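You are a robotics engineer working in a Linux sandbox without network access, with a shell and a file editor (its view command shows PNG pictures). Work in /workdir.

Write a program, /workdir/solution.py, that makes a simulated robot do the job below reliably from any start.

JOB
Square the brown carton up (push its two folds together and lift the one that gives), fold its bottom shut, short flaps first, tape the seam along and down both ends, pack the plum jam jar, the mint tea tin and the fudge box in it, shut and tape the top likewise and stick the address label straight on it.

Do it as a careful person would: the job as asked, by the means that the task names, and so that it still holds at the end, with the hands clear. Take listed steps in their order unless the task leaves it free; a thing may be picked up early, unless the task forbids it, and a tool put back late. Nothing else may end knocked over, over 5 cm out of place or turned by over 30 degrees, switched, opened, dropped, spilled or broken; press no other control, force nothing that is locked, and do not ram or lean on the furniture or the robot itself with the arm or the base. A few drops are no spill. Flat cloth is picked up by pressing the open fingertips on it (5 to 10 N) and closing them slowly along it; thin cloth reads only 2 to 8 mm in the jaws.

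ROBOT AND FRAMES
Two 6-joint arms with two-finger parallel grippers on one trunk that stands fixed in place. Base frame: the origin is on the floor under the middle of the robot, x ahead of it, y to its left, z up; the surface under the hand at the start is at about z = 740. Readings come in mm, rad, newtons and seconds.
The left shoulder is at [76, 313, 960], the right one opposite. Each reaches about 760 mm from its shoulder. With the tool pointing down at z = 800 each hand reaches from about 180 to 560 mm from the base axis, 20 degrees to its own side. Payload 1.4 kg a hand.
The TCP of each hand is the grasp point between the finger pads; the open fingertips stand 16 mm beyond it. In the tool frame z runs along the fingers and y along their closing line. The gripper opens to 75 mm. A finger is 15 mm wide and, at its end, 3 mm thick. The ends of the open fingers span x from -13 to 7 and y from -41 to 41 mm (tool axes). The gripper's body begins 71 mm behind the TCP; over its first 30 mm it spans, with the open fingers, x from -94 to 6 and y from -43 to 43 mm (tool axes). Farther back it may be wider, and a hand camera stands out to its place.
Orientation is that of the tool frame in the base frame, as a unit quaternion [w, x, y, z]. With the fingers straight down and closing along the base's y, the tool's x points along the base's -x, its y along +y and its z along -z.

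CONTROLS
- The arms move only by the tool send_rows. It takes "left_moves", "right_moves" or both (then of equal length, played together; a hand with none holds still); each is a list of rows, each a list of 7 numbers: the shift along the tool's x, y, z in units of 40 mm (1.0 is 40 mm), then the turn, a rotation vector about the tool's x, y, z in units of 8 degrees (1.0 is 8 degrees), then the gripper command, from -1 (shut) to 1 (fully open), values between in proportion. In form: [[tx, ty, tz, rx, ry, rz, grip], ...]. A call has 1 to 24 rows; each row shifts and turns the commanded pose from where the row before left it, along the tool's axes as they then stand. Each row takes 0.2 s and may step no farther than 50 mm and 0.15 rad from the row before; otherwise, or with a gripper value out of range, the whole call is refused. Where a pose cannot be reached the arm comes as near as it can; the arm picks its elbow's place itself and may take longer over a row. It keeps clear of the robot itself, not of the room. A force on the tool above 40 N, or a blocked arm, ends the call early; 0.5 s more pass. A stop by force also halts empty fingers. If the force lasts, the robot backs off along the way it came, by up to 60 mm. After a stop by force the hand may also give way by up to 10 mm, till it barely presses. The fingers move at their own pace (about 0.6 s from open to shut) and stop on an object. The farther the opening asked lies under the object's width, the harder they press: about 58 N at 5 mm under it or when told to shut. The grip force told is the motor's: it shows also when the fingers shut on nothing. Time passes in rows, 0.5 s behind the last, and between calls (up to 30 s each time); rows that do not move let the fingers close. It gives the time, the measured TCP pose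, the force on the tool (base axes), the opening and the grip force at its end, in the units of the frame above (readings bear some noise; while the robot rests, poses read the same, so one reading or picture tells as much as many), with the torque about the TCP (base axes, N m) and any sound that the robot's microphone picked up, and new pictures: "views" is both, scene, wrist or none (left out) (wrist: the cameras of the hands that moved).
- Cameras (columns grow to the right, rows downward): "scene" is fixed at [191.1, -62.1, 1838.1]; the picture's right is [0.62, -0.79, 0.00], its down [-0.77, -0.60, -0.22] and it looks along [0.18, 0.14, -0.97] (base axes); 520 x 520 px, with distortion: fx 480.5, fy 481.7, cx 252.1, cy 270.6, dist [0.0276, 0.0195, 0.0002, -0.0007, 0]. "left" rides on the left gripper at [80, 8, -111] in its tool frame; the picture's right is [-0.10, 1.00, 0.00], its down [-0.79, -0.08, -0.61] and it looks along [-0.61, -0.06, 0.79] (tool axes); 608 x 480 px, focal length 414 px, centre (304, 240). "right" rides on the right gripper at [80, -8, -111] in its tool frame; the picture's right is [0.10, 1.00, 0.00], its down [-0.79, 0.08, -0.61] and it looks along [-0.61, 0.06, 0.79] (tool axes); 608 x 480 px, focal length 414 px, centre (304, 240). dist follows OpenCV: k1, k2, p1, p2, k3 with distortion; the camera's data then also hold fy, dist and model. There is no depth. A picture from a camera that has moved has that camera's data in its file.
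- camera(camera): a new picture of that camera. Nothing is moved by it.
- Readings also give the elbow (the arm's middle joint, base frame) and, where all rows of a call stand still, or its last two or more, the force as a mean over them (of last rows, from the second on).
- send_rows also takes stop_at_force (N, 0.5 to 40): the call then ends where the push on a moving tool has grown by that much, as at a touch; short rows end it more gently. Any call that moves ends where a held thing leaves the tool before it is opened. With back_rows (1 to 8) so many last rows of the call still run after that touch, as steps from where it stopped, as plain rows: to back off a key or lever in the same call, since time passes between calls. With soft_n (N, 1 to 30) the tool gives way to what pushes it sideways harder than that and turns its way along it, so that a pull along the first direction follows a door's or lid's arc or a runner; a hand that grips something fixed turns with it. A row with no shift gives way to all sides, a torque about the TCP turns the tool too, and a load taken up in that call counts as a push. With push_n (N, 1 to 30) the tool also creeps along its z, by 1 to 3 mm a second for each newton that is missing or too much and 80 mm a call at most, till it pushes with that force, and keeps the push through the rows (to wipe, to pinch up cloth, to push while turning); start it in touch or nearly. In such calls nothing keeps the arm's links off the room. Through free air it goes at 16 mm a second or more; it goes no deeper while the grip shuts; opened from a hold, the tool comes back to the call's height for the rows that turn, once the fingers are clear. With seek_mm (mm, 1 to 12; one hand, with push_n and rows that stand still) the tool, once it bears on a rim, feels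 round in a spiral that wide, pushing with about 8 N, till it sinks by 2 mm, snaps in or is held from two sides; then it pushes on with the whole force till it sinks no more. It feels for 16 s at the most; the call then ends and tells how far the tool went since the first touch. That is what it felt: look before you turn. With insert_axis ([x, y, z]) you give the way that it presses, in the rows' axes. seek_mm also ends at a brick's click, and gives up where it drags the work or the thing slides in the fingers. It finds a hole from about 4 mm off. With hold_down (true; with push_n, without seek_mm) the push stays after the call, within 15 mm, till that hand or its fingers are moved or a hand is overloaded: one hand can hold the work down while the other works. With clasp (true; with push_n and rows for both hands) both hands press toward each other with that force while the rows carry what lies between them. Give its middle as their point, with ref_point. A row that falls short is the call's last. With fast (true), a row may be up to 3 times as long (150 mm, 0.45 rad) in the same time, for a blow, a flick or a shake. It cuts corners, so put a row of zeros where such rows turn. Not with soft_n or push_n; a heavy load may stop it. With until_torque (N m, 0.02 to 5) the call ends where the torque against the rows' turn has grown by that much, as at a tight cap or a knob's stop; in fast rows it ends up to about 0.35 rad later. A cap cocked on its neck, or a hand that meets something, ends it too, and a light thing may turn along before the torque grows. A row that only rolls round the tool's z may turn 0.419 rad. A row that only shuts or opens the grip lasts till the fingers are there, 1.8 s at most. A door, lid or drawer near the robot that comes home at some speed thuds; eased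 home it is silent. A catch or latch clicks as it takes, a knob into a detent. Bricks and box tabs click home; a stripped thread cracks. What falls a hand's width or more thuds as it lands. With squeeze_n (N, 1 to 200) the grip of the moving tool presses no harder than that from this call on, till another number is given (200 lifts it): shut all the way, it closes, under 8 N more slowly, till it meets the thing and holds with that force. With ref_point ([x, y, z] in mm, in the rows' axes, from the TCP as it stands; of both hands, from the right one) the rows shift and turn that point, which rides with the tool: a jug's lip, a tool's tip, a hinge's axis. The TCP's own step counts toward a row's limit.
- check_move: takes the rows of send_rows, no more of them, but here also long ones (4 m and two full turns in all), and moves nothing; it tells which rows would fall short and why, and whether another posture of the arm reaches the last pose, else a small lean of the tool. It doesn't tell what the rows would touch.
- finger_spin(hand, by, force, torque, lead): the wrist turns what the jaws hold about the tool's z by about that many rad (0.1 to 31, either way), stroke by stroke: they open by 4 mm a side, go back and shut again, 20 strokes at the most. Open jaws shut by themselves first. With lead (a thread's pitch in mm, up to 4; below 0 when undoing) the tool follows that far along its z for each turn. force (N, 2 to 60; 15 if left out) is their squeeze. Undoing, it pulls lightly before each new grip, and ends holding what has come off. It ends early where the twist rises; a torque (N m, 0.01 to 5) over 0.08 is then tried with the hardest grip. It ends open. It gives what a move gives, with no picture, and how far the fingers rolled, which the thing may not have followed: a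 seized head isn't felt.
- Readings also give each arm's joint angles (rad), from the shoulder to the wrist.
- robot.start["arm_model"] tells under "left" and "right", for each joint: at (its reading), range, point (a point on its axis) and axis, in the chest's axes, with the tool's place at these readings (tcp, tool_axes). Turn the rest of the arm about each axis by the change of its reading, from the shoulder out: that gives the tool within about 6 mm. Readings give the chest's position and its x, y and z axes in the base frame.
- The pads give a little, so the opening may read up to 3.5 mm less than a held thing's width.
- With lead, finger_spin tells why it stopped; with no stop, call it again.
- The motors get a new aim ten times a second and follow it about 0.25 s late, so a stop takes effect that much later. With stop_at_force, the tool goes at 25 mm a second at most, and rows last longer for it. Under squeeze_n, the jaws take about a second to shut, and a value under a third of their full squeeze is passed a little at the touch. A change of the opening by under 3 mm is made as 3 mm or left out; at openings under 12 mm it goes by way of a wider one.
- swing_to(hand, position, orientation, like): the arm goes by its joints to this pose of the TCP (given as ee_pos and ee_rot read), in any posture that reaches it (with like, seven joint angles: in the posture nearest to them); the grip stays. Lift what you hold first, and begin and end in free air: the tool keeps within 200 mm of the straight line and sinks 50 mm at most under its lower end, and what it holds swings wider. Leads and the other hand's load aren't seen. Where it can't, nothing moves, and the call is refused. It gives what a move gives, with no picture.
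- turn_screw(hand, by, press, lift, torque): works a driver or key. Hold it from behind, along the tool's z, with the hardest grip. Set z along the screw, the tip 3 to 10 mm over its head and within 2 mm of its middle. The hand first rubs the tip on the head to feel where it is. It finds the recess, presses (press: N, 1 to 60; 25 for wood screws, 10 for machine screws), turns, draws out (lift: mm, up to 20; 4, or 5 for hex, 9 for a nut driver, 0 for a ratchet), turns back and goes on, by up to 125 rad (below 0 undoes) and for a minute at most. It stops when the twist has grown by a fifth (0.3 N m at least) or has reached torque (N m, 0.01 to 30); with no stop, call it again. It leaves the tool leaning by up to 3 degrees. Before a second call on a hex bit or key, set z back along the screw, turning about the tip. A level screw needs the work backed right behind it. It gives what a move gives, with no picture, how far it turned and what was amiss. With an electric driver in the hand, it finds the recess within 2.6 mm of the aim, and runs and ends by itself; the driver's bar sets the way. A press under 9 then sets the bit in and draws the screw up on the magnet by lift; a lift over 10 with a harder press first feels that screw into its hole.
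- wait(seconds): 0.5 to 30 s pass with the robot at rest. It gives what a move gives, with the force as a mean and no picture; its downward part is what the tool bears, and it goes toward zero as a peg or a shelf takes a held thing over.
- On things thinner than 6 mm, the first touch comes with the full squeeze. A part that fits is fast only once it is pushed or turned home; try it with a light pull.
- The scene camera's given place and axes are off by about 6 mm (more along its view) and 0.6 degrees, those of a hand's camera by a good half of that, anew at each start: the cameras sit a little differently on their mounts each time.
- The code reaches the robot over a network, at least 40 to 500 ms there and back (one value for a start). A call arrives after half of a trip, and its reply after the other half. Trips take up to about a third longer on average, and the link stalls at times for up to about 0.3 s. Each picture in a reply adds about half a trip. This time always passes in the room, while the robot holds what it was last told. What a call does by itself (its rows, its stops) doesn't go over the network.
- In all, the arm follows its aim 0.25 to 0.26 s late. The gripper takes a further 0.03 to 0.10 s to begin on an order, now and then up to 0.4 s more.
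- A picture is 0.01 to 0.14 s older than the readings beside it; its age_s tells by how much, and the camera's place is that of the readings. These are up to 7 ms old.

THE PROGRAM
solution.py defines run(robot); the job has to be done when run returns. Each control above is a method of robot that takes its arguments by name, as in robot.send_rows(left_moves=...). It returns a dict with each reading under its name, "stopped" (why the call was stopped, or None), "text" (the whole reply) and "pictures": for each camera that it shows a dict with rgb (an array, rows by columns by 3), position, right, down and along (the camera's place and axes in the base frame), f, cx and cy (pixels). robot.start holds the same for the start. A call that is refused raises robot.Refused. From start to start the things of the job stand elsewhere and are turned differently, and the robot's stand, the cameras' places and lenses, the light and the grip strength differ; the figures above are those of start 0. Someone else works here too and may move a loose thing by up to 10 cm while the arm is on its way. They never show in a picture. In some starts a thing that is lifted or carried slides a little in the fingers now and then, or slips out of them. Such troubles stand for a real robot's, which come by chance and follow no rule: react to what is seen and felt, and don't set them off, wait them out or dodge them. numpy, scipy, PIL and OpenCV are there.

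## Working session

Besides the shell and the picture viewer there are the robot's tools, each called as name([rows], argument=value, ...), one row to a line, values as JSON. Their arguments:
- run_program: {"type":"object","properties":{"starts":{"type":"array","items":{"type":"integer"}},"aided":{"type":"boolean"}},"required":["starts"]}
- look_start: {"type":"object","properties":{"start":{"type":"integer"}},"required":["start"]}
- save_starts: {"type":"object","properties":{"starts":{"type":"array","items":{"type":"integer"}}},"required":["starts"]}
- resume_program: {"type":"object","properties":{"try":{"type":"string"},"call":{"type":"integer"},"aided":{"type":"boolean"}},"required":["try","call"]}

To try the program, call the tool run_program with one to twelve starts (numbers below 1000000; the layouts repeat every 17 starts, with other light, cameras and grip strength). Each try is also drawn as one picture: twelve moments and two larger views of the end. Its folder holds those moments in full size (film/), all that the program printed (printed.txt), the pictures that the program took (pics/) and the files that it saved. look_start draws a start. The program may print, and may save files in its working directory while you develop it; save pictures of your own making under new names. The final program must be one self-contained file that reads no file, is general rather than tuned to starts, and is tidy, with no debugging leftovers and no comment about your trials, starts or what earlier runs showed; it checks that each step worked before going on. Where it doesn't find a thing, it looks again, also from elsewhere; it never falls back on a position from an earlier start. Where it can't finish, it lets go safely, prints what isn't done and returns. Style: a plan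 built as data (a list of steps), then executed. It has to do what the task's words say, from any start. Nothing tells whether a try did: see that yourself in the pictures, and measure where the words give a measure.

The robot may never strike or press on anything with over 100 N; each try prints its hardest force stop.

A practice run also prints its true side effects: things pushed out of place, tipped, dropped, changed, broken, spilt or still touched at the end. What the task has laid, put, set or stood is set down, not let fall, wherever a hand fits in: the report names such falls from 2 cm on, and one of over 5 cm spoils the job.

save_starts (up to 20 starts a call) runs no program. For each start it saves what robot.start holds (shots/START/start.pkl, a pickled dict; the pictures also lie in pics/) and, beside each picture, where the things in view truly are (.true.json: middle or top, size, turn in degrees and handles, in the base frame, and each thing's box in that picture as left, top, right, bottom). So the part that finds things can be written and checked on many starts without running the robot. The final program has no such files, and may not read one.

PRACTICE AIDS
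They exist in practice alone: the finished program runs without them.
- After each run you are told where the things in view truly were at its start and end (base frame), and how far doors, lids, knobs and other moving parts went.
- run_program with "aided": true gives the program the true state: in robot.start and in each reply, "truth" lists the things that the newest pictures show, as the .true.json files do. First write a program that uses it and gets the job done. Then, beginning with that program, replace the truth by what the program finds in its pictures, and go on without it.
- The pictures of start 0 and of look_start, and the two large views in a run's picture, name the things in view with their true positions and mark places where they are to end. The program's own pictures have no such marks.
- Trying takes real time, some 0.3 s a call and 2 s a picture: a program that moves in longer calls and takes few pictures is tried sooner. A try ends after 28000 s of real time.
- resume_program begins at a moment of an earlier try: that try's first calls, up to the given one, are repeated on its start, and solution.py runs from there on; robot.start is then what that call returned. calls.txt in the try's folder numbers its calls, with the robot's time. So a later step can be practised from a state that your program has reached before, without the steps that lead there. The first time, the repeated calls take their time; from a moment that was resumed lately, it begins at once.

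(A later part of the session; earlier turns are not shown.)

```bash
cd /workdir && cat src/cam.py src/calib.py src/fit.py src/carton.py src/survey.py src/gun.py src/turn.py
```

```text
# ---------------------------------------------------------------- cameras


JAW_OUTLINE = ((8, 18, 3), (-12, 18, 3), (8, -52, 24), (-96, -52, 24))


class View:
    """One picture with the camera that took it."""

    def __init__(self, pic):
        self.rgb = np.asarray(pic["rgb"])
        self.K = np.array([[pic["f"], 0, pic["cx"]], [0, pic.get("fy", pic["f"]), pic["cy"]], [0, 0, 1.0]])
        self.dist = np.array(pic.get("dist", np.zeros(5)), float)
        u, _, vt = np.linalg.svd(np.column_stack([pic["right"], pic["down"], pic["along"]]))
        self.T = pose(pic["position"], u @ vt)
        self.hand, self.covers = None, []

    def free_mask(self, pad=4.0):
        """255 where the hand's own gripper does not show."""
        mask = np.full(self.rgb.shape[:2], 255, np.uint8)
        if not self.hand:
            return mask
        for s in (1, -1):
            corners = [(x, s * (self.opening / 2 + y), z) for x, z, thick in JAW_OUTLINE for y in (-pad, thick + pad)]
            c = apply(inv(self.held), corners) + vec(0, -pad, 0)
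            px = c[:, :2] / c[:, 2:] * self.K[0, 0] + self.K[:2, 2]
            cv2.fillConvexPoly(mask, cv2.convexHull(px.astype(np.int32)), 0)
        mask[-105:] = 0
        return mask

    def project(self, pts):
        c = apply(inv(self.T), pts)
        z = np.maximum(c[..., 2], 1.0)
        x, y = c[..., 0] / z, c[..., 1] / z
        k1, k2, p1, p2, k3 = self.dist
        r2 = np.minimum(x * x + y * y, 1.5)
        g = 1 + r2 * (k1 + r2 * (k2 + r2 * k3))
        xd = x * g + 2 * p1 * x * y + p2 * (r2 + 2 * x * x)
        yd = y * g + p1 * (r2 + 2 * y * y) + 2 * p2 * x * y
        return np.stack([self.K[0, 0] * xd + self.K[0, 2] - 0.5, self.K[1, 1] * yd + self.K[1, 2] - 0.5], -1)

    def rays(self, px):
        px = np.asarray(px, float)
        n = cv2.undistortPoints((px + 0.5).reshape(-1, 1, 2), self.K, self.dist).reshape(px.shape)
        return np.concatenate([n, np.ones(px.shape[:-1] + (1,))], -1) @ self.T[:3, :3].T

    def on_level(self, px, z):
        d = self.rays(px)
        return self.T[:3, 3] + d * ((z - self.T[2, 3]) / d[..., 2])[..., None]

    def sample(self, pts, img=None, border=0):
        px = self.project(pts).astype(np.float32)
        return cv2.remap(self.rgb if img is None else img, px[..., 0], px[..., 1], cv2.INTER_LINEAR,
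                         borderValue=border)

# ---------------------------------------------------------------- self-calibration

SEEN_TIPS = np.array([[6.0, -39.4, 16.0], [6.0, 39.6, 16.0]])
DOUBT = [0.6, 0.5, 0.5, 3, 3, 3, 3, 3, 4, 0.3, 0.3, 0.3, 3, 3, 4]  # joints, camera place and turn, arm's place
PLAY = 0.13


def feature_tracks(views):
    """Rows of (point, view, column, row) for spots that show in several pictures."""
    sift, found = cv2.SIFT_create(1800, contrastThreshold=0.015), []
    for view in views:
        keys, d = sift.detectAndCompute(cv2.cvtColor(view.rgb, cv2.COLOR_RGB2GRAY), view.free_mask())
        d = np.zeros((0, 128), np.float32) if d is None else d
        found.append((np.reshape([k.pt for k in keys], (-1, 2)) - 0.25, np.sqrt(d / d.sum(1, keepdims=True))))
    parent = {}

    def root(a):
        while parent.setdefault(a, a) != a:
            a = parent[a]
        return a

    for i, j in itertools.combinations(range(len(views)), 2):
        if min(len(found[i][0]), len(found[j][0])) < 12:
            continue
        ra, rb = unit(views[i].rays(found[i][0])), unit(views[j].rays(found[j][0]))
        planes = unit(np.cross(ra, views[j].T[:3, 3] - views[i].T[:3, 3]))
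        d = np.where(np.abs(planes @ rb.T) < 0.14, 1 - found[i][1] @ found[j][1].T, 1.0)
        best, two = d.argmin(1), np.partition(d, 1, axis=1)
        a = np.nonzero((two[:, 0] < 0.62 * two[:, 1]) & (d.argmin(0)[best] == np.arange(len(d))))[0]
        if len(a) < 12:
            continue
        _, fits = cv2.findEssentialMat(found[i][0][a], found[j][0][best[a]], views[i].K, cv2.RANSAC, 0.999, 0.8)
        if fits is not None and fits.sum() >= max(12, 0.3 * len(a)):
            for k in a[fits.ravel() > 0]:
                parent[root((i, k))] = root((j, best[k]))
    groups = {}
    for a in list(parent):
        groups.setdefault(root(a), []).append(a)
    used, rows = np.zeros(len(views)), []
    for n, group in enumerate(sorted(groups.values(), key=len, reverse=True)):
        among = [i for i, _ in group]
        if len(set(among)) == len(among) and used[among].min() < 120:
            used[among] += 1
            rows += [(n, i, *found[i][0][k]) for i, k in group]
    return np.reshape(rows, (-1, 4))


def triangulate(cameras, point, view, rays):
    """The points, and by how much (rad) each ray misses its point."""
    R, origin = cameras[view, :3, :3], cameras[view, :3, 3]
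    d = unit(np.einsum("nij,nj->ni", R, rays))
    across = np.eye(3) - d[:, :, None] * d[:, None, :]
    A, b = np.zeros((point.max() + 1, 3, 3)), np.zeros((point.max() + 1, 3))
    np.add.at(A, point, across)
    np.add.at(b, point, np.einsum("nij,nj->ni", across, origin))
    P = np.linalg.solve(A + 1e-9 * np.eye(3), b[..., None])[..., 0]
    c = np.einsum("nji,nj->ni", R, P[point] - origin)
    return P, c[:, :2] / np.maximum(c[:, 2:], 50) - rays[:, :2]


def fingertip_pixels(views):
    """Where the open fingers end: they are dark in every picture, the background is not."""
    bright = np.sort([v.rgb.max(2) for v in views], 0)[-2].astype(np.float32)
    bright, tips = cv2.GaussianBlur(bright, (0, 0), 0.7), []
    for u, v in views[0].project(apply(views[0].T @ inv(views[0].held), SEEN_TIPS)).astype(int):
        patch = cv2.resize(bright[v - 40:v + 45, u - 45:u + 45], None, fx=4, fy=4)
        dark = patch < (np.percentile(patch, 3) + np.median(patch[:120])) / 2 + 5
        _, labels = cv2.connectedComponents(dark.astype(np.uint8))
        rows, cols = np.nonzero(labels == np.bincount(labels[-1][dark[-1]], minlength=1).argmax())
        end = rows < rows.min() + 8
        tips.append((u - 45 + (cols[end].mean() - 1.5) / 4, v - 40 + (rows.min() - 1.5) / 4))
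    return np.array(tips)


def calibrate(views, arms):
    """Fit each arm's offsets so that all pictures agree; gives the points that they share."""
    tracks = feature_tracks(views)
    if len(tracks) < 300:
        raise Failed("the pictures share too little to calibrate the arms")
    side = np.array([HANDS.index(v.hand) for v in views])
    readings, held, K = np.array([v.reading for v in views]), np.array([v.held for v in views]), views[0].K
    point, view = np.unique(tracks[:, 0], return_inverse=True)[1], tracks[:, 1].astype(int)
    rays = np.c_[(tracks[:, 2:] + 0.5 - K[:2, 2]) / K[0, 0], np.ones(len(tracks))]
    tips = [(fingertip_pixels([v for v in views if v.hand == h]) + 0.5 - K[:2, 2]) / K[0, 0] for h in HANDS]
    rest = [ik(h, pose(arm_base(h) + vec(300, 0, -50), FINGERS_DOWN)) for h in HANDS]
    spread = np.r_[DOUBT, DOUBT, np.full(6 * len(views), PLAY)]

    def unpack(x):
        own, play = (x * spread)[:30].reshape(2, 15), (x * spread)[30:].reshape(-1, 6)
        offsets, mounts = np.radians(own[:, :6]), pose(own[:, 6:9], from_rotvec(own[:, 9:12]))
        shifts = own[:, 12:] + [(fk(h, q) - fk(h, q + o))[:3, 3] + 3 * Z for h, q, o in zip(HANDS, rest, offsets)]
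        q = readings + offsets[side] + np.radians(play)
        tools = [shifted(fk(h, q), shift - BASE_SHIFT[h]) for h, shift in zip(HANDS, shifts)]
        return offsets, mounts, shifts, np.where(side[:, None, None], tools[1], tools[0]) @ held @ mounts[side]

    def misses(x):
        _, mounts, _, cameras = unpack(x)
        P, miss = triangulate(cameras, point, view, rays)
        seen = [apply(inv(held[side == k][0] @ mounts[k]), SEEN_TIPS) for k in (0, 1)]
        fingers = np.vstack([c[:, :2] / c[:, 2:] - t for c, t in zip(seen, tips)])
        return np.r_[miss.ravel() / 0.0012, fingers.ravel() / 0.003], P, miss

    x = np.zeros(len(spread))
    for n, scale in enumerate((20, 10, 6, 4, 3, 2, 2, 2)):
        free = np.eye(len(x))[:30 if n < 4 else None]
        e = misses(x)[0]
        w = 1 / np.sqrt(1 + (e / scale) ** 2)
        J = np.array([(misses(x + 1e-3 * d)[0] - e) * w for d in free]) / 1e-3
        x = x - np.linalg.solve(J @ J.T + np.eye(len(free)), J @ (e * w) + free @ x) @ free
    _, P, miss = misses(x)
    if np.median(norm(miss)) > 0.002:
        raise Failed("the arms' pictures do not agree")
    offsets, mounts, shifts, cameras = unpack(x)
    for k, h in enumerate(HANDS):
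        arms[h].recalibrate(offsets[k], mounts[k], shifts[k])
    for v, T in zip(views, cameras):
        v.T = T
    return P[np.bincount(point, norm(miss)) / np.bincount(point) < 0.002]

# ---------------------------------------------------------------- fitting outlines to pictures

def edge_map(view):
    """For each pixel, the strength and (doubled) direction of the edge there."""
    lab = cv2.cvtColor(view.rgb.astype(np.float32) / 255, cv2.COLOR_RGB2LAB)
    lab = cv2.GaussianBlur(lab, (0, 0), 0.9)
    gx, gy = (cv2.Sobel(lab, -1, *d) / 8 for d in ((1, 0), (0, 1)))
    power = np.sum(gx * gx + gy * gy, -1)
    floor = (0.4 + 2 * np.median(np.sqrt(power))) ** 2
    turn = np.dstack([np.sum(gx * gx - gy * gy, -1), 2 * np.sum(gx * gy, -1)])
    edges = turn / (power + floor + 0.45 * np.sqrt(power * floor) + 1e-6)[..., None]
    ridge = np.sqrt(power / cv2.dilate(power + 1e-6, np.ones((5, 5))))
    return edges * (ridge * (view.free_mask() > 0))[..., None]


def loop(points):
    """The segments of a closed line."""
    points = np.asarray(points, float)
    return np.stack([points, np.roll(points, -1, -2)], -2)


def rectangle(a, b, z=0.0):
    return np.array([(-a / 2, -b / 2, z), (a / 2, -b / 2, z), (a / 2, b / 2, z), (-a / 2, b / 2, z)])


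def circle(radius, z=0.0, n=20):
    a = np.arange(n) * 360 / n
    return np.c_[radius * cos(a), radius * sin(a), np.full(n, z)]


def carried(T, points):
    """Points of a frame, for one pose or many."""
    points = np.asarray(points, float)
    moved = points.reshape(-1, 3) @ np.swapaxes(T[..., :3, :3], -1, -2) + T[..., None, :3, 3]
    return moved.reshape(T.shape[:-2] + points.shape)


def in_sight(view, points, covers):
    px = view.project(points).round().astype(int)
    h, w = view.rgb.shape[:2]
    seen = (apply(inv(view.T), points)[:, 2] > 40) & (px.min(1) > 2) & (px[:, 0] < w - 3) & (px[:, 1] < h - 3)
    seen[seen] = view.free_mask()[px[seen, 1], px[seen, 0]] > 0
    for shape in list(covers) + view.covers:
        seen &= ~shape.hides(points, view.T[:3, 3])
    return seen


def fit_outline(views, outline, guess, spread, covers=lambda x: (), rounds=14, tries=250):
    """The parameters for which outline's segments lie best on the pictures' edges, and how well (0 to 1)."""
    rng, mean, cov = np.random.default_rng(1), np.array(guess, float), np.diag(np.square(spread))
    first = outline(mean[None])[0]
    count = (norm(first[:, 1] - first[:, 0]) / 7).astype(int) + 1
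    which = np.repeat(np.arange(len(count)), count)
    along = np.concatenate([(np.arange(n) + 0.5) / n for n in count])[:, None]
    maps = [edge_map(v) for v in views]
    for n in range(rounds + 1):
        x = rng.multivariate_normal(mean, cov, tries * (4 if n == 0 else 1)) if n < rounds else mean[None]
        x[0] = mean
        ends = outline(x)[:, which]
        points = ends[..., 0, :] * (1 - along) + ends[..., 1, :] * along
        tangents = unit(ends[0, :, 1] - ends[0, :, 0])
        score, total, hiding = np.zeros(len(x)), 0, covers(mean)
        for view, edges in zip(views, maps):
            seen = in_sight(view, points[0], hiding)
            if seen.sum() < 3:
                continue
            px = view.project(points[:, seen]).astype(np.float32)
            d = view.project(points[0, seen] + tangents[seen]) - px[0]
            blur = np.clip(0.3 * np.median(px.std(0)), 0.6, 6.0)
            found = cv2.remap(cv2.GaussianBlur(edges, (0, 0), blur), px[..., 0], px[..., 1], cv2.INTER_LINEAR)
            normal = np.c_[d[:, 1] ** 2 - d[:, 0] ** 2, -2 * d[:, 0] * d[:, 1]] / (np.sum(d * d, 1)[:, None] + 1e-9)
            score += np.sum(found * normal, (1, 2))
            total += seen.sum()
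        if total < 10:
            return mean, 0.0
        score = score / total - 0.002 * np.sum(((x - guess) / spread) ** 2, 1) * (n < rounds)
        if n < rounds:
            best = x[np.argsort(-score)[:tries // 10]]
            cov = 0.75 * (best - best.mean(0)).T @ (best - best.mean(0)) / len(best) + 0.25 * cov
            mean = best.mean(0)
    return mean, score[0]

# ---------------------------------------------------------------- the carton's shape

LONG, SHORT, BOARD, FLAP = 220.0, 150.0, 3.5, 76.0
WALL_LENGTH = vec(LONG, SHORT, LONG, SHORT)
HALF_DEPTH = vec(50.5, 47.0, 50.5, 47.0)
LYING = np.column_stack([-Y, Z, -X])


def panel_frames(shear, flaps):
    """Frames of the four walls, then of the upper and the lower flaps: x along the hinge, y inward, z outward."""
    shear, flaps = np.asarray(shear, float)[..., None], np.asarray(flaps, float)
    across = vec(-1, 0, 1, 0) * SHORT / 2
    walls = flat(vec(0, 1, 0, -1) * LONG / 2 + across * cos(shear), across * sin(shear),
                 vec(0, 0, 180, 180) + vec(0, 1, 0, 1) * shear)
    upper = walls @ pose(HALF_DEPTH[:, None] * Z, rx(-flaps[..., :4]))
    lower = walls @ turned(ry(180)) @ pose(HALF_DEPTH[:, None] * Z, rx(-flaps[..., 4:]))
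    return np.concatenate(np.broadcast_arrays(walls, upper, lower), -3)


def lying_pose(place, shear):
    """The carton's frame when it lies on the wall whose middle is at place (x, y, yaw), its bottom to the robot."""
    offset = np.stack(np.broadcast_arrays(0.0, -SHORT / 2 * cos(shear), TABLE + BOARD + SHORT / 2 * sin(shear)), -1)
    return flat(*place) @ pose(offset, LYING)


class Carton:
    """Walls 0 and 2 are the long ones. Flaps 0 to 3 are at the end being worked on; 0 degrees is open, 90 shut."""

    def __init__(self, T, shear=90.0, flaps=(0,) * 8):
        self.T, self.shear, self.flaps = T, shear, np.array(flaps, float)

    @property
    def taped(self):
        return self.flaps[4:].min() > 60

    def frames(self):
        return self.T @ panel_frames(self.shear, self.flaps)

    def shapes(self, but=()):
        parts = [((0, -BOARD / 2, 0), (a, BOARD, 2 * h)) for a, h in zip(WALL_LENGTH, HALF_DEPTH)]
        parts += [((0, -BOARD / 2, FLAP / 2), (a - 2 * BOARD, BOARD, FLAP)) for a in np.tile(WALL_LENGTH, 2)]
        return [Box(F @ pose(p), size) for k, (F, (p, size)) in enumerate(zip(self.frames(), parts)) if k not in but]

    def base(self):
        """Place (x, y, yaw) of the wall that the lying carton rests on."""
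        return vec(*self.frames()[0, :2, 3], bearing(-self.T[:3, 2]))

# ---------------------------------------------------------------- first look round

UNEXPLORED = [standing(flat(500, 0), (2000, 2000, 85)), standing(flat(800, 0), (420, 900, 275)),
              standing(flat(420, -630, -45), (230, 520, 275))]
SURVEY = [  # hand, target, distance, yaw, dip, roll
    ("left", (510, 370, 770), 380, 10, 55, 0),
    ("left", (520, 330, 770), 380, 40, 50, -60),
    ("left", (690, 100, 820), 430, -15, 25, 45),
    ("left", (700, 0, 850), 400, -45, 25, -50),
    ("left", (700, 0, 830), 480, -10, 40, 0),
    ("left", (430, 50, 745), 430, -40, 55, 0),
    ("left", (450, 50, 745), 400, -80, 50, 30),
    ("left", (520, -150, 780), 450, -35, 35, -60),
    ("left", (700, -50, 850), 480, -30, 10, 70),
    ("left", (540, 330, 770), 360, -20, 50, 50),
    ("right", (420, -480, 760), 400, -25, 55, 0),
    ("right", (480, -330, 780), 370, -30, 50, 50),
    ("right", (500, -290, 790), 350, 20, 55, -50),
    ("right", (690, -100, 820), 430, 15, 25, -45),
    ("right", (700, 0, 850), 400, 45, 25, 50),
    ("right", (700, 0, 830), 480, 10, 40, 0),
    ("right", (430, 0, 745), 430, 40, 55, 0),
    ("right", (450, 0, 745), 400, 80, 50, -30),
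    ("right", (700, 50, 850), 480, 30, 10, -70),
    ("right", (470, -400, 770), 380, 0, 45, 0),
]


def survey(job):
    job.things["unexplored"] = UNEXPLORED
    for hand in HANDS:
        job.swing(hand, job.arms[hand].q)
    job.views = [job.look_at(hand, vec(*target), *how) for hand, target, *how in SURVEY]
    job.points = calibrate(job.views, job.arms)

# ---------------------------------------------------------------- the tape gun

# The gun's frame: origin in the handle's middle, x towards the roll, y to its upper side, z up as it lies.
ROLL, ROLLER = vec(119.5, 22.5, 0), vec(229, -41.5, 0)
ROLL_RADIUS, ROLLER_RADIUS, GUN_LEVEL = 55.0, 12.5, TABLE + 29
GUN_WEIGHT, GUN_MIDDLE = 4.0, vec(110, 0, -5)
GUN_BALLS = np.array([(x, 0, 0, 14) for x in range(-48, 60, 20)]
                     + [(*(ROLL + p), 15) for z in (-14, 14) for p in circle(40, z, 10)]
                     + [(*(ROLLER + (x, y, z)), 12) for x, y in ((0, 0), (-8, 18), (-35, 12), (-65, 16)) for z in (-17, 17)])
TAPING_GRASP = pose((38, 0, -6), down(0, 10, 180))
SHIFTING_GRASPS = pose((22, 0, -4), down(0, np.arange(20, 51, 10)))


def lying_gun(place):
    return flat(*place, GUN_LEVEL)


def pick_and_place(starts, ends, lift):
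    """Hand poses for moving a thing: before the grasp, at it, lifted, over the goal, at it, and withdrawn."""
    return np.stack([starts @ pose(-60 * Z), starts, shifted(starts, lift * Z), shifted(ends, lift * Z), ends,
                     ends @ pose(-60 * Z)], -3)


def plan_gun_shift(job, start, goal):
    A, B = lying_gun(start), lying_gun(goal)
    way = np.vstack([placed(blend(A, B, s), GUN_BALLS) for s in np.linspace(0.25, 1, 4)])
    if clearance(way, job.shapes(("gun", "table"))) < 12:
        raise Failed("no room for the tape gun")
    job.need_table(*apply(B, [ROLL + 30 * X, ROLL - 50 * Y, ROLL - 50 * X, ROLLER]))
    return job.best("right", pick_and_place(A @ SHIFTING_GRASPS, B @ SHIFTING_GRASPS, 14), 55, but=("gun", "arm"), touching=("table",))


def plan_gun_grasp(job, place):
    T = lying_gun(place) @ TAPING_GRASP
    return job.best("right", np.array([[T @ pose(-60 * Z), T, shifted(T, 110 * Z)]]), 55, but=("gun", "arm"), touching=("table",))


def gun_spot(job, home):
    """A place near the gun's own where it can be taken the other way round, as taping needs."""
    dx, dy, yaw = grid(range(-60, 101, 20), range(-120, 61, 20), range(20, 91, 10))
    spots = home + np.c_[dx, dy, yaw]
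    grasps = lying_gun(spots.T) @ TAPING_GRASP
    cost = norm((spots - home) * (1, 1, 2)) / 400 - np.minimum(margin(ik("right", grasps)), 0.3) / 0.15
    return job.best_place(spots[np.argsort(cost)][:300], lambda spot: (plan_gun_grasp(job, spot), plan_gun_shift(job, home, spot)), 6)


def take_handle(job, above, T):
    job.travel("right", above, 55)
    job.ease(right=T)
    job.grasp("right", 15, 27, "the tape gun's handle", above)
    job.arms["right"].weight = GUN_WEIGHT, apply(inv(T) @ lying_gun(job.gun), GUN_MIDDLE)


def leave_handle(job, T, place):
    job.move(step=8, hold=1, right=T)
    job.release("right", 55, T @ pose(-60 * Z))
    job.gun, job.things["gun"] = place, [Balls(placed(lying_gun(place), GUN_BALLS))]


def shift_gun(job, goal):
    path = plan_gun_shift(job, job.gun, goal)
    take_handle(job, *path[:2])
    job.move(step=12, turn=5, right=path[2:4])
    leave_handle(job, path[4], goal)


def take_gun(job):
    path = plan_gun_grasp(job, job.gun)
    take_handle(job, *path[:2])
    del job.things["gun"]
    job.arms["right"].load = placed(inv(TAPING_GRASP), GUN_BALLS)
    job.move(step=15, hold=1, right=path[2])
    job.arms["right"].weigh()


def gun_at(seam, x, z, steep):
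    """The gun with its roller at x along the seam and z over it, and its handle raised by steep."""
    R = ry(-np.asarray(steep, float)) @ np.column_stack([-X, Z, Y])
    return seam @ pose(np.stack(np.broadcast_arrays(x, 0, z), -1) - R @ ROLLER, R)

# ---------------------------------------------------------------- turning the carton

CLAMP_LEVELS, CLAMP_OPENING, CLAMP_FORCE = (20.0,), 50.0, 6.0


def upright(place, shut_below=False):
    """The frame of a carton that stands at place (x, y, yaw), on its open flaps or on its shut end."""
    return flat(*place, TABLE + (HALF_DEPTH[0] + BOARD if shut_below else FLAP_END))


def corners(carton):
    return np.vstack([apply(b.T, grid((-1, 1), (-1, 1), (-1, 1)).T * b.half) for b in carton.shapes()])


def tumbling(carton, goal, lifts):
    """The carton on its way to the goal, its lowest corner that high over the table."""
    way = [Carton(blend(carton.T, goal, s), carton.shear, carton.flaps) for s in np.linspace(0, 1, len(lifts))]
    for c, lift in zip(way, lifts):
        c.T = shifted(c.T, (TABLE + lift - corners(c)[:, 2].min()) * Z)
    return way


def plan_standing_up(job, carton, place):
    way = tumbling(carton, upright(place), (0, 5, 15, 20, 20, 15, 0))
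    for c in way[1:]:
        job.need_room(c.shapes(), 10)
    job.need_table(*corners(way[-1]))
    along, slant, side, first, last = grid((-35, 0, 35), range(-60, 61, 10), (0, 180), (-8, -16, -24), (-8, 0, 8, 14))
    cost = abs(along) / 100 + abs(slant) / 120 + abs(first) / 40 + abs(last) / 20
    grasp = pinches(along, slant, side)
    bends = np.outer((1, 0.6, 0.2, 0, 0, 0, 0), first) + np.outer((0, 0, 0, 0, 0.3, 0.7, 1), last)
    poses = [c.frames()[6] @ turned(rx(-b)) @ grasp for c, b in zip(way, bends)]
    poses[0] = pose((way[0].frames()[6] @ grasp)[:, :3, 3], poses[0][:, :3, :3])
    paths = np.stack([poses[0] @ pose(-60 * Z), *poses, poses[-1] @ pose(-60 * Z)], 1)
    walls = [c.shapes(but=(6,)) for c in (way[0], *way, way[-1])]
    return job.best_of(lambda hand: (hand, job.best(hand, paths, 40, cost, also=walls, but=("arm", "carton"))), zip(HANDS))


def stand_up(job, place):
    """Pinch the upper long flap of the bottom and stand the carton on its other end."""
    hand, path = plan_standing_up(job, job.carton, place)
    job.park(OTHER[hand])
    job.travel(hand, path[0], 40)
    job.ease(**{hand: path[1]})
    job.grasp(hand, 1, 7, "the flap", path[0])
    job.move(step=14, turn=4, hold=1, **{hand: path[2:-1]})
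    job.release(hand, 30, path[-1])


def plan_quarter_turn(job, carton, goal):
    """Both hands' ways as they clamp the long walls with open fingers and tip the carton into the goal's attitude."""
    way = tumbling(carton, goal, (0, 12, 20, 20, 20, 12, 0))
    for c in way[1:]:
        job.need_room(c.shapes(), 10)
    job.need_table(*corners(way[-1]))
    stages = [way[0], *way, way[-1]]
    level, spin, *tilts = grid(CLAMP_LEVELS, range(0, 360, 15), *[range(-50, 51, 10)] * 2)
    tilts = np.linspace(*tilts, len(way), axis=1)[:, [0, *range(len(way)), -1]]
    grips = touch_at(np.outer(np.r_[35, np.zeros(len(way)), 35], Z), Z, rz(spin)[:, None] @ ry(tilts) @ FINGERS_DOWN)
    cost = np.abs(tilts).max(1) / 90 + np.ptp(tilts, axis=1) / 120
    paths, walls = {}, [c.shapes() for c in stages]
    for hand in HANDS:
        out = -SIDE[hand] * np.sign(carton.T[1, 1]) * Y
        face = pose(out * (SHORT / 2 + BOARD) - level[:, None, None] * Z, axes_zx(out, X))
        paths[hand] = job.best(hand, np.array([c.T for c in stages]) @ face @ grips, CLAMP_OPENING, cost, also=walls, but=("arm", "carton"))
    return paths, way[-1]
```

```bash
cd /workdir && cat src/flaps.py src/tape.py
```

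```text
# ---------------------------------------------------------------- folding the flaps

FOLD_FORCE = np.array([(12.5, 9, 10.5), (8.5, 5.5, 3.8)] * 2)  # at 28, 55 and 85 degrees
FOLD_TO = vec(90, 104, 90, 104)
PUSH_RADIUS = vec(60, 56, 60, 56)
SPRING_BACK, SHUT = vec(14, 28, 42, 58), -5
STRADDLE, CREASE_DEPTH, CREASE_TO = 64.0, 34.0, 168.0
CATCH_ANGLE = 41.0  # from here on a long flap keeps the short ones down


def folded(carton, angles):
    """The carton with flaps at these angles; a short flap wedges it square as it goes in."""
    flaps = carton.flaps.copy()
    flaps[list(angles)] = list(angles.values())
    slack = np.clip((80 - flaps[[1, 3]].max()) / max(80 - carton.flaps[[1, 3]].max(), 1), 0.3, 1)
    return Carton(carton.T, 90 + (carton.shear - 90) * slack, flaps)


def pinches(along, slant, side, depth=22):
    """Grasps of a flap, in its frame."""
    return pose(np.c_[along, 0 * along - BOARD / 2, 0 * along + FLAP - depth], ry(slant) @ rz(side) @ FINGERS_DOWN)


def finger_edges(opening):
    """Both ends of each edge of the fingers' front parts, one finger after the other."""
    end = np.array([(6.5, 0, 15.5), (6.5, 3, 15.5), (-5.5, 3, 15.5), (-5.5, 0, 15.5)]) + opening / 2 * Y
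    root = np.array([(6.5, 0, -40), (6.5, 20, -40), (-57, 20, -40), (-57, 0, -40)]) + opening / 2 * Y
    edges = np.array([np.vstack([end, end]), np.vstack([np.roll(end, 1, 0), root])])
    return np.hstack([edges, edges * vec(1, -1, 1)])


def underside(R, opening, inward):
    """The fingers' lowest corner, and the height of their underside over it at every 2 mm inward from there."""
    edges = finger_edges(opening)
    toe = edges[0, (edges[0] @ R[:, 2, :, None])[..., 0].argmin(1)]
    a, b = (edges[:, None] - toe[:, None]) @ np.swapaxes(R, 1, 2)
    share = (np.arange(0, 25, 2)[:, None, None] - a @ inward) / ((b - a) @ inward + 1e-9)
    return toe, np.where(abs(share - 0.5) <= 0.501, a[..., 2] + share * (b - a)[..., 2], 99).min(-1).T


def plan_fold(job, hand, opening, carton, k, places=(-30, 0, 30)):
    """A hand's way with a flap: it bears down on the flap's edge, so that the table holds the carton, then on its face."""
    start = carton.flaps[k]
    angles = np.r_[start, start, start + (FOLD_TO[k] - start) * np.linspace(0, 1, 10) ** 1.2, FOLD_TO[k] - SPRING_BACK]
    stages = [folded(carton, {k: a}) for a in angles]
    faces = np.array([c.frames()[4 + k] for c in stages])
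    poses = tip_at(apply(faces[0], FLAP * Z), ATTITUDES)
    sink = give(hand, poses, Z) * FOLD_FORCE[k, 0]
    usable = (margin(ik(hand, poses)) > 0) & (sink < 90)
    attitudes = ATTITUDES[usable]
    toe, heights = underside(attitudes, opening, carton.frames()[k, :3, 1])
    slopes = np.minimum(np.degrees(np.arctan(np.diff(heights) / 2)), 90 - start)
    ledge = np.cumprod(slopes <= 40, 1)
    half = ledge.sum(1) // 2 * 2
    rating = (12 - half) / 6 + np.maximum((slopes * ledge).max(1) - 20, 0) / 20 + sink[usable] / 120
    tilt, along, n = grid((-20, 0, 20), places, np.flatnonzero((half >= 6) & (heights.min(1) > -0.1)))
    n = n.astype(int)
    R = np.stack([from_rotvec(np.outer(tilt * np.clip(a / 90, 0, 1), faces[0, :3, 0])) @ attitudes[n] for a in angles], 1)
    over, under = half[n, None], heights[n, half[n] // 2, None]
    on_face = np.clip((np.maximum.accumulate(angles) - 74) / (FOLD_TO[k] - 78), 0, 1) if start < 66 else np.ones(len(angles))
    radius = (FLAP - over * sin(angles) - under * cos(angles)) * (1 - on_face) + PUSH_RADIUS[k] * on_face
    radius -= (np.maximum.accumulate(angles) - angles) / 8
    edges = np.linspace(*finger_edges(opening), 9).reshape(-1, 3)
    edges = (edges - toe[n, None])[:, None] @ (np.swapaxes(R, -1, -2) @ faces[:, :3, :3])
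    stand_off = np.maximum(np.where(edges[..., 2] < FLAP - radius[..., None], edges[..., 1], 0).max(-1),
                           (over * cos(angles) - under * sin(angles)) * (1 - on_face))
    spots = np.stack(np.broadcast_arrays(along[:, None], -BOARD - stand_off, radius), -1)
    paths = faces @ pose(spots) @ turned(np.swapaxes(faces[:, :3, :3], 1, 2) @ R) @ pose(-toe[n, None])
    paths[:, :2] = shifted(paths[:, :2], np.outer((40, 8), Z))
    cost = rating[n] + abs(tilt) / 100 + abs(along) / 150 + stand_off[:, SHUT] / 12
    cost += np.sum(((stand_off < 0.5) & (angles < 68))[:, :SHUT], 1) / 2
    avoid = [c.shapes(but=(4 + k,) if k % 2 else (4, 5, 6, 7) if a > 60 else (4 + k, 5, 7)) for c, a in zip(stages, angles)]
    return hand, opening, job.best(hand, paths, opening, cost, want=10, avoid=avoid, but=("arm", "carton")), angles


def plan_crease(job, hand, carton, k):
    """The jaws go down astride a short wall, the inner finger taking the flap along, and pinch the fold."""
    def plan(tilt):
        along, slant, side = grid(range(-48, 49, 8), range(-50, 51, 5), (0, 180))
        R = rx(-tilt) @ ry(slant) @ rz(side) @ FINGERS_DOWN
        across = rx(-tilt) @ Y
        inner = np.array([(0, 44, 85), (0, 44, 42), (0, 36, -26), CREASE_DEPTH * vec(0, sin(CREASE_TO), cos(CREASE_TO))])
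        narrow = max(inner[-1] @ across, 6) + 2 * BOARD
        way = inner - np.outer((STRADDLE, STRADDLE, STRADDLE, narrow - 2 * BOARD), across) / 2
        paths = carton.frames()[k] @ tip_at(way + HALF_DEPTH[k] * Z + along[:, None, None] * X, R[:, None])
        cost = abs(along) / 150 + abs(slant) / 100 + abs(tilt) / 40
        avoid = [carton.shapes(but=(k, 4 + k))] * 4
        return hand, narrow, job.best(hand, paths, STRADDLE - 10, cost, want=18, avoid=avoid, but=("arm", "carton"))

    return job.best_of(plan, zip(range(-8, 33, 8)))


def plan_hold_down(job, hand, carton, short, k, others):
    """A fingertip's way to press a half open short flap down and to leave it under long flap k."""
    angles = np.linspace(carton.flaps[short], 94, 4)[[0, 0, 0, 1, 2, 3, 3, 3]]
    faces = np.array([folded(carton, {short: a}).frames()[4 + short] for a in angles])
    along, n = grid((-36, -24, -12, 0, 12, 24, 36), np.flatnonzero(LEAN <= 60))
    R = ATTITUDES[n.astype(int), None]
    spots = carried(faces, np.c_[along, 0 * along - BOARD, 0 * along + 52]).swapaxes(0, 1)
    paths = touch_at(spots + np.outer((50, 8, 0, 0, 0, 0, 20, 35), Z), -faces[:, :3, 1], R)
    paths = paths @ pose(np.outer((25, 0, 0, 0, 0, 0, 10, 50), -Z))
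    standing_by = carton.shapes(but=(4 + short,))
    coming = [folded(carton, {k: a}).shapes()[4 + k] for a in (30, 48, 65)] + [Balls(others)]
    return job.best(hand, paths, 0, abs(along) / 200, want=20, avoid=[standing_by] * 5 + [standing_by + coming] * 3,
                    also=[[folded(carton, {short: a}).shapes()[4 + short]] for a in angles], but=("arm", "carton"))


def plan_first_long_flap(job, carton, short):
    def plan(hand, opening, k):
        away = np.sign(carton.frames()[k, :3, 0] @ carton.frames()[short, :3, 1])
        fold = plan_fold(job, hand, opening, folded(carton, {short: 90}), k, away * vec(30, 55, 75))
        others = body(hand, ik(hand, fold[2][:SHUT][fold[3][:SHUT] < CATCH_ANGLE + 20][::2]), opening).reshape(-1, 4)
        return k, plan_hold_down(job, OTHER[hand], carton, short, k, others), fold

    return job.best_of(plan, itertools.product(HANDS, (0, 30), (0, 2)))


def press_flap(job, k, hand, opening, path, angles, pause=None):
    """Press a flap shut, harder where it resists; pause is called when it has come to CATCH_ANGLE."""
    job.travel(hand, path[0], opening)
    job.ease(**{hand: path[1]})
    forces = np.interp(angles, (28, 55, 85), FOLD_FORCE[k]) * np.clip((angles - angles[0] + 8) / (angles[0] + 8), 0, 1)
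    forces[SHUT + 1:] = forces[SHUT] * vec(0.5, 0.25, 0, 0)
    toe = finger_edges(opening)[0]
    toe = toe[apply(path[2], toe)[:, 2].argmin()]
    heights = carried(path[2:SHUT + 1], toe)[:, 2]
    first, middle = 2, max(np.abs(angles[:SHUT] - CATCH_ANGLE).argmin(), 2)
    for scale in (1, 1.2, 1.4):
        pressing = np.array([loaded(hand, T, -scale * force * Z) for T, force in zip(path, forces)])
        job.move(step=7, hold=1, **{hand: pressing[first:middle + 1]})
        first, reached = middle, np.interp(-apply(job.arms[hand].pose, toe)[2], -heights, angles[2:SHUT + 1])
        print('   reached %.0f'%reached); relshow(job,hand,k,opening)
        if reached > CATCH_ANGLE - 10:
            break
    if pause:
        pause()
    job.move(step=6, hold=1, **{hand: pressing[middle + 1:SHUT + 1]})
    relshow(job,hand,k,opening)
    return [*pressing[SHUT + 1:], shifted(path[-1], 60 * Z)]


def fold_flap(job, k):
    fold = job.best_of(lambda *how: plan_fold(job, *how, job.carton, k), itertools.product(HANDS, (0, 30)))
    job.park(OTHER[fold[0]])
    job.move(step=12, **{fold[0]: press_flap(job, k, *fold)})


def fold_first_long_flap(job, short):
    """A short flap springs half open, so one hand holds it down until a long one has come over it."""
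    k, hold, fold = plan_first_long_flap(job, job.carton, short)
    holder = OTHER[fold[0]]

    def let_go():
        job.move(step=14, **{holder: hold[-2:]})
        job.things["carton"] += folded(job.carton, {k: CATCH_ANGLE + 10}).shapes()[4 + k:5 + k]
        job.park(holder)

    job.park(fold[0])
    job.travel(holder, hold[0], 0)
    job.ease(**{holder: hold[1]})
    job.move(step=7, hold=1, **{holder: [loaded(holder, T, -force * Z) for T, force in zip(hold[2:], (0, 1.3, 2.6, 4))]})
    relshow(job,holder,short,0)
    job.move(step=12, **{fold[0]: press_flap(job, k, *fold, let_go)})
    return k


def crease_flap(job, k):
    """A flap springs back by nearly half, so one that is pinched flat against its wall stays shut."""
    hand, narrow, path = job.best_of(lambda hand: plan_crease(job, hand, job.carton, k), zip(HANDS))
    job.park(OTHER[hand])
    job.travel(hand, path[0], STRADDLE)
    job.ease(**{hand: path[1]})
    job.move(step=8, hold=1, **{hand: loaded(hand, path[2], -2 * Z)})
    relshow(job,hand,k,STRADDLE)
    job.move(step=2, hold=1, opening=narrow, ramp=True, squeeze=200, **{hand: path[3]})
    relshow(job,hand,k,narrow)
    job.move(step=2.5, hold=1, opening=STRADDLE, ramp=True, **{hand: path[2]})
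    relshow(job,hand,k,STRADDLE)
    job.move(step=14, **{hand: path[0]})

# ---------------------------------------------------------------- taping

# The roller's way: along the seam, over it, the handle's slope, and the push along the seam and upward.
# It goes round the corners through the air, where under pressure the soft arm would throw it off.
UP_FIRST_END = np.array([(-143, -50, 78, 0, 0), (-128, -50, 78, 0, 0), (-124, -50, 78, 7, 0), (-124, -14, 78, 7, 0.7),
                         (-128, -8, 78, 0.3, 0.5)])
ONTO_TOP = np.array([(-130, 17, 78, 0, 0.5), (-100, 17, 78, 0.7, 0.3), (-98, 12.5, 78, 1, 0), (-96, 12.5, 78, 1.2, -6),
                     (-56, 12.5, 78, 1, -6)])
ALONG_TOP = np.array([(14, 12.5, 60, 0.8, -6), (79, 12.5, 42, 0.8, -6)])
OFF_TOP = np.array([(94, 12.5, 34, 0.8, -5), (107, 12.5, 34, 0.6, -3.5), (108, 12.5, 34, 0.5, 0), (140, 14, 34, 0.5, 0),
                    (140, -21, 34, 0, -0.7), (125, -21, 34, 0, -0.7)])
DOWN_LAST_END = np.array([(125, -23, 34, -5, -1.2), (125, -50, 34, -5, -1.8)])
CUT = np.array([(125, -52, 46, -5, -1.5), (125, -52, 60, -5, -1.5), (130, -52, 60, 0, -0.5), (150, -48, 60, 0, 0)])


def seam_of(carton):
    """The frame on the shut flaps whose x runs along the seam, the way the tape is drawn: towards the robot."""
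    T = carton.T @ pose((HALF_DEPTH[0] + BOARD) * Z)
    return T if T[:2, 0] @ (T[:2, 3] - arm_base("right")[:2] * (1, 0.5)) < 0 else T @ turned(rz(180))


def gun_way(job, seam, keys):
    """The right hand's poses for a stretch of the roller's way, and the aims that give its push."""
    poses = gun_at(seam, *keys.T[:3]) @ inv(job.gun_in_hand)
    pushes = keys[:, 3:] @ seam[:3, (0, 2)].T
    return poses, loaded("right", poses, pushes, apply(job.gun_in_hand, ROLLER))


def gun_bulk(job, seam, *stretches):
    poses = np.vstack(gun_way(job, seam, np.vstack(stretches)))
    return body("right", ik("right", poses), 22, placed(job.gun_in_hand, GUN_BALLS)).reshape(-1, 4)


def plan_hold_shut(job, carton):
    """The left hand's way down onto both long flaps, a fingertip on each."""
    seam = seam_of(carton)
    along, lean, tilt, side = grid(range(30, 81, 10), range(-40, 61, 10), (-8, 0, 8), (0, 180))
    R = seam[:3, :3] @ rx(tilt) @ ry(lean) @ rz(side) @ FINGERS_DOWN
    paths = shifted(touch_at(apply(seam, along[:, None] * X), Z, R)[:, None], np.outer((110, 62, 0), Z))
    cost = abs(tilt) / 16 + np.maximum(give("left", paths[:, 2], Z) - 4, 0) / 3 + along / 150
    return job.best("left", paths, 66, cost, want=25, other=gun_bulk(job, seam, UP_FIRST_END[:3:2], ONTO_TOP[::4]), but=("carton",))


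def plan_steadying(job, carton):
    """The left hand's way down onto the taped top, behind the gun."""
    seam = seam_of(carton)
    along, n = grid(range(-80, 21, 20), np.flatnonzero(LEAN <= 60))
    R = ATTITUDES[n.astype(int)]
    paths = shifted(touch_at(apply(seam, along[:, None] * X), Z, R)[:, None], np.outer((45, 0), Z))
    cost = np.maximum(give("left", paths[:, 1], Z) - 5, 0) / 2 + along / 300 + 0.3
    return job.best("left", paths, 0, cost, want=25, touching=("carton",),
                    other=gun_bulk(job, seam, ALONG_TOP[1:], OFF_TOP[3:4], DOWN_LAST_END[1:], CUT[1:2]))


def plan_taping(job, carton):
    poses, aims = gun_way(job, seam_of(carton), np.vstack([UP_FIRST_END, ONTO_TOP, ALONG_TOP, OFF_TOP, DOWN_LAST_END, CUT]))
    job.best("right", poses[None], 22, want=25, but=("arm", "carton", "gun"), load=placed(job.gun_in_hand, GUN_BALLS))
    job.best("right", aims[None], 22, but=("arm", *job.things), want=1e-3, load=NOTHING)
    return plan_hold_shut(job, carton), plan_steadying(job, carton)


def tape_seam(job):
    """Run the gun up one end, along the seam and down the other end, while the left hand holds the carton."""
    seam = seam_of(job.carton)
    hold, steady = plan_taping(job, job.carton)

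    def roll(keys):
        job.move(step=7, turn=4, hold=1, right=gun_way(job, seam, keys)[1])
        G = job.arms["right"].pose @ job.gun_in_hand
        print(job.robot.n,keys[-1],'at',apply(inv(seam),apply(G,ROLLER)),'F',job.arms["right"].effort(apply(job.gun_in_hand,ROLLER))@seam[:3,:3])

    def brace(T, push):
        job.move(step=6, left=loaded("left", T, push * seam[:3, 0] - 13 * Z))

    job.travel("left", hold[0], 72)
    job.ease(left=hold[1])
    job.move(step=7, hold=1, opening=30, ramp=True, left=loaded("left", hold[2], -12 * Z))
    start = gun_way(job, seam, UP_FIRST_END)[0][0]
    job.travel("right", shifted(start, -18 * seam[:3, 0]))
    job.ease(right=start)
    job.arms["right"].weigh()
    held = job.arms["left"].pose
    brace(held, -3)
    roll(UP_FIRST_END[:3])
    roll(UP_FIRST_END[3:])
    brace(held, 0)
    roll(ONTO_TOP)
    job.move(step=10, left=shifted(held, 50 * Z))
    job.carton = folded(job.carton, {0: 90, 2: 90})
    job.things["carton"] = job.carton.shapes()
    job.park("left")
    roll(ALONG_TOP)
    job.travel("left", steady[0], 0)
    job.move(step=8, left=steady[1])
    brace(steady[1], 1.5)
    roll(OFF_TOP)
    roll(DOWN_LAST_END)
    roll(CUT)
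    job.move(step=10, left=[loaded("left", steady[1], -3 * Z), steady[0]])
```

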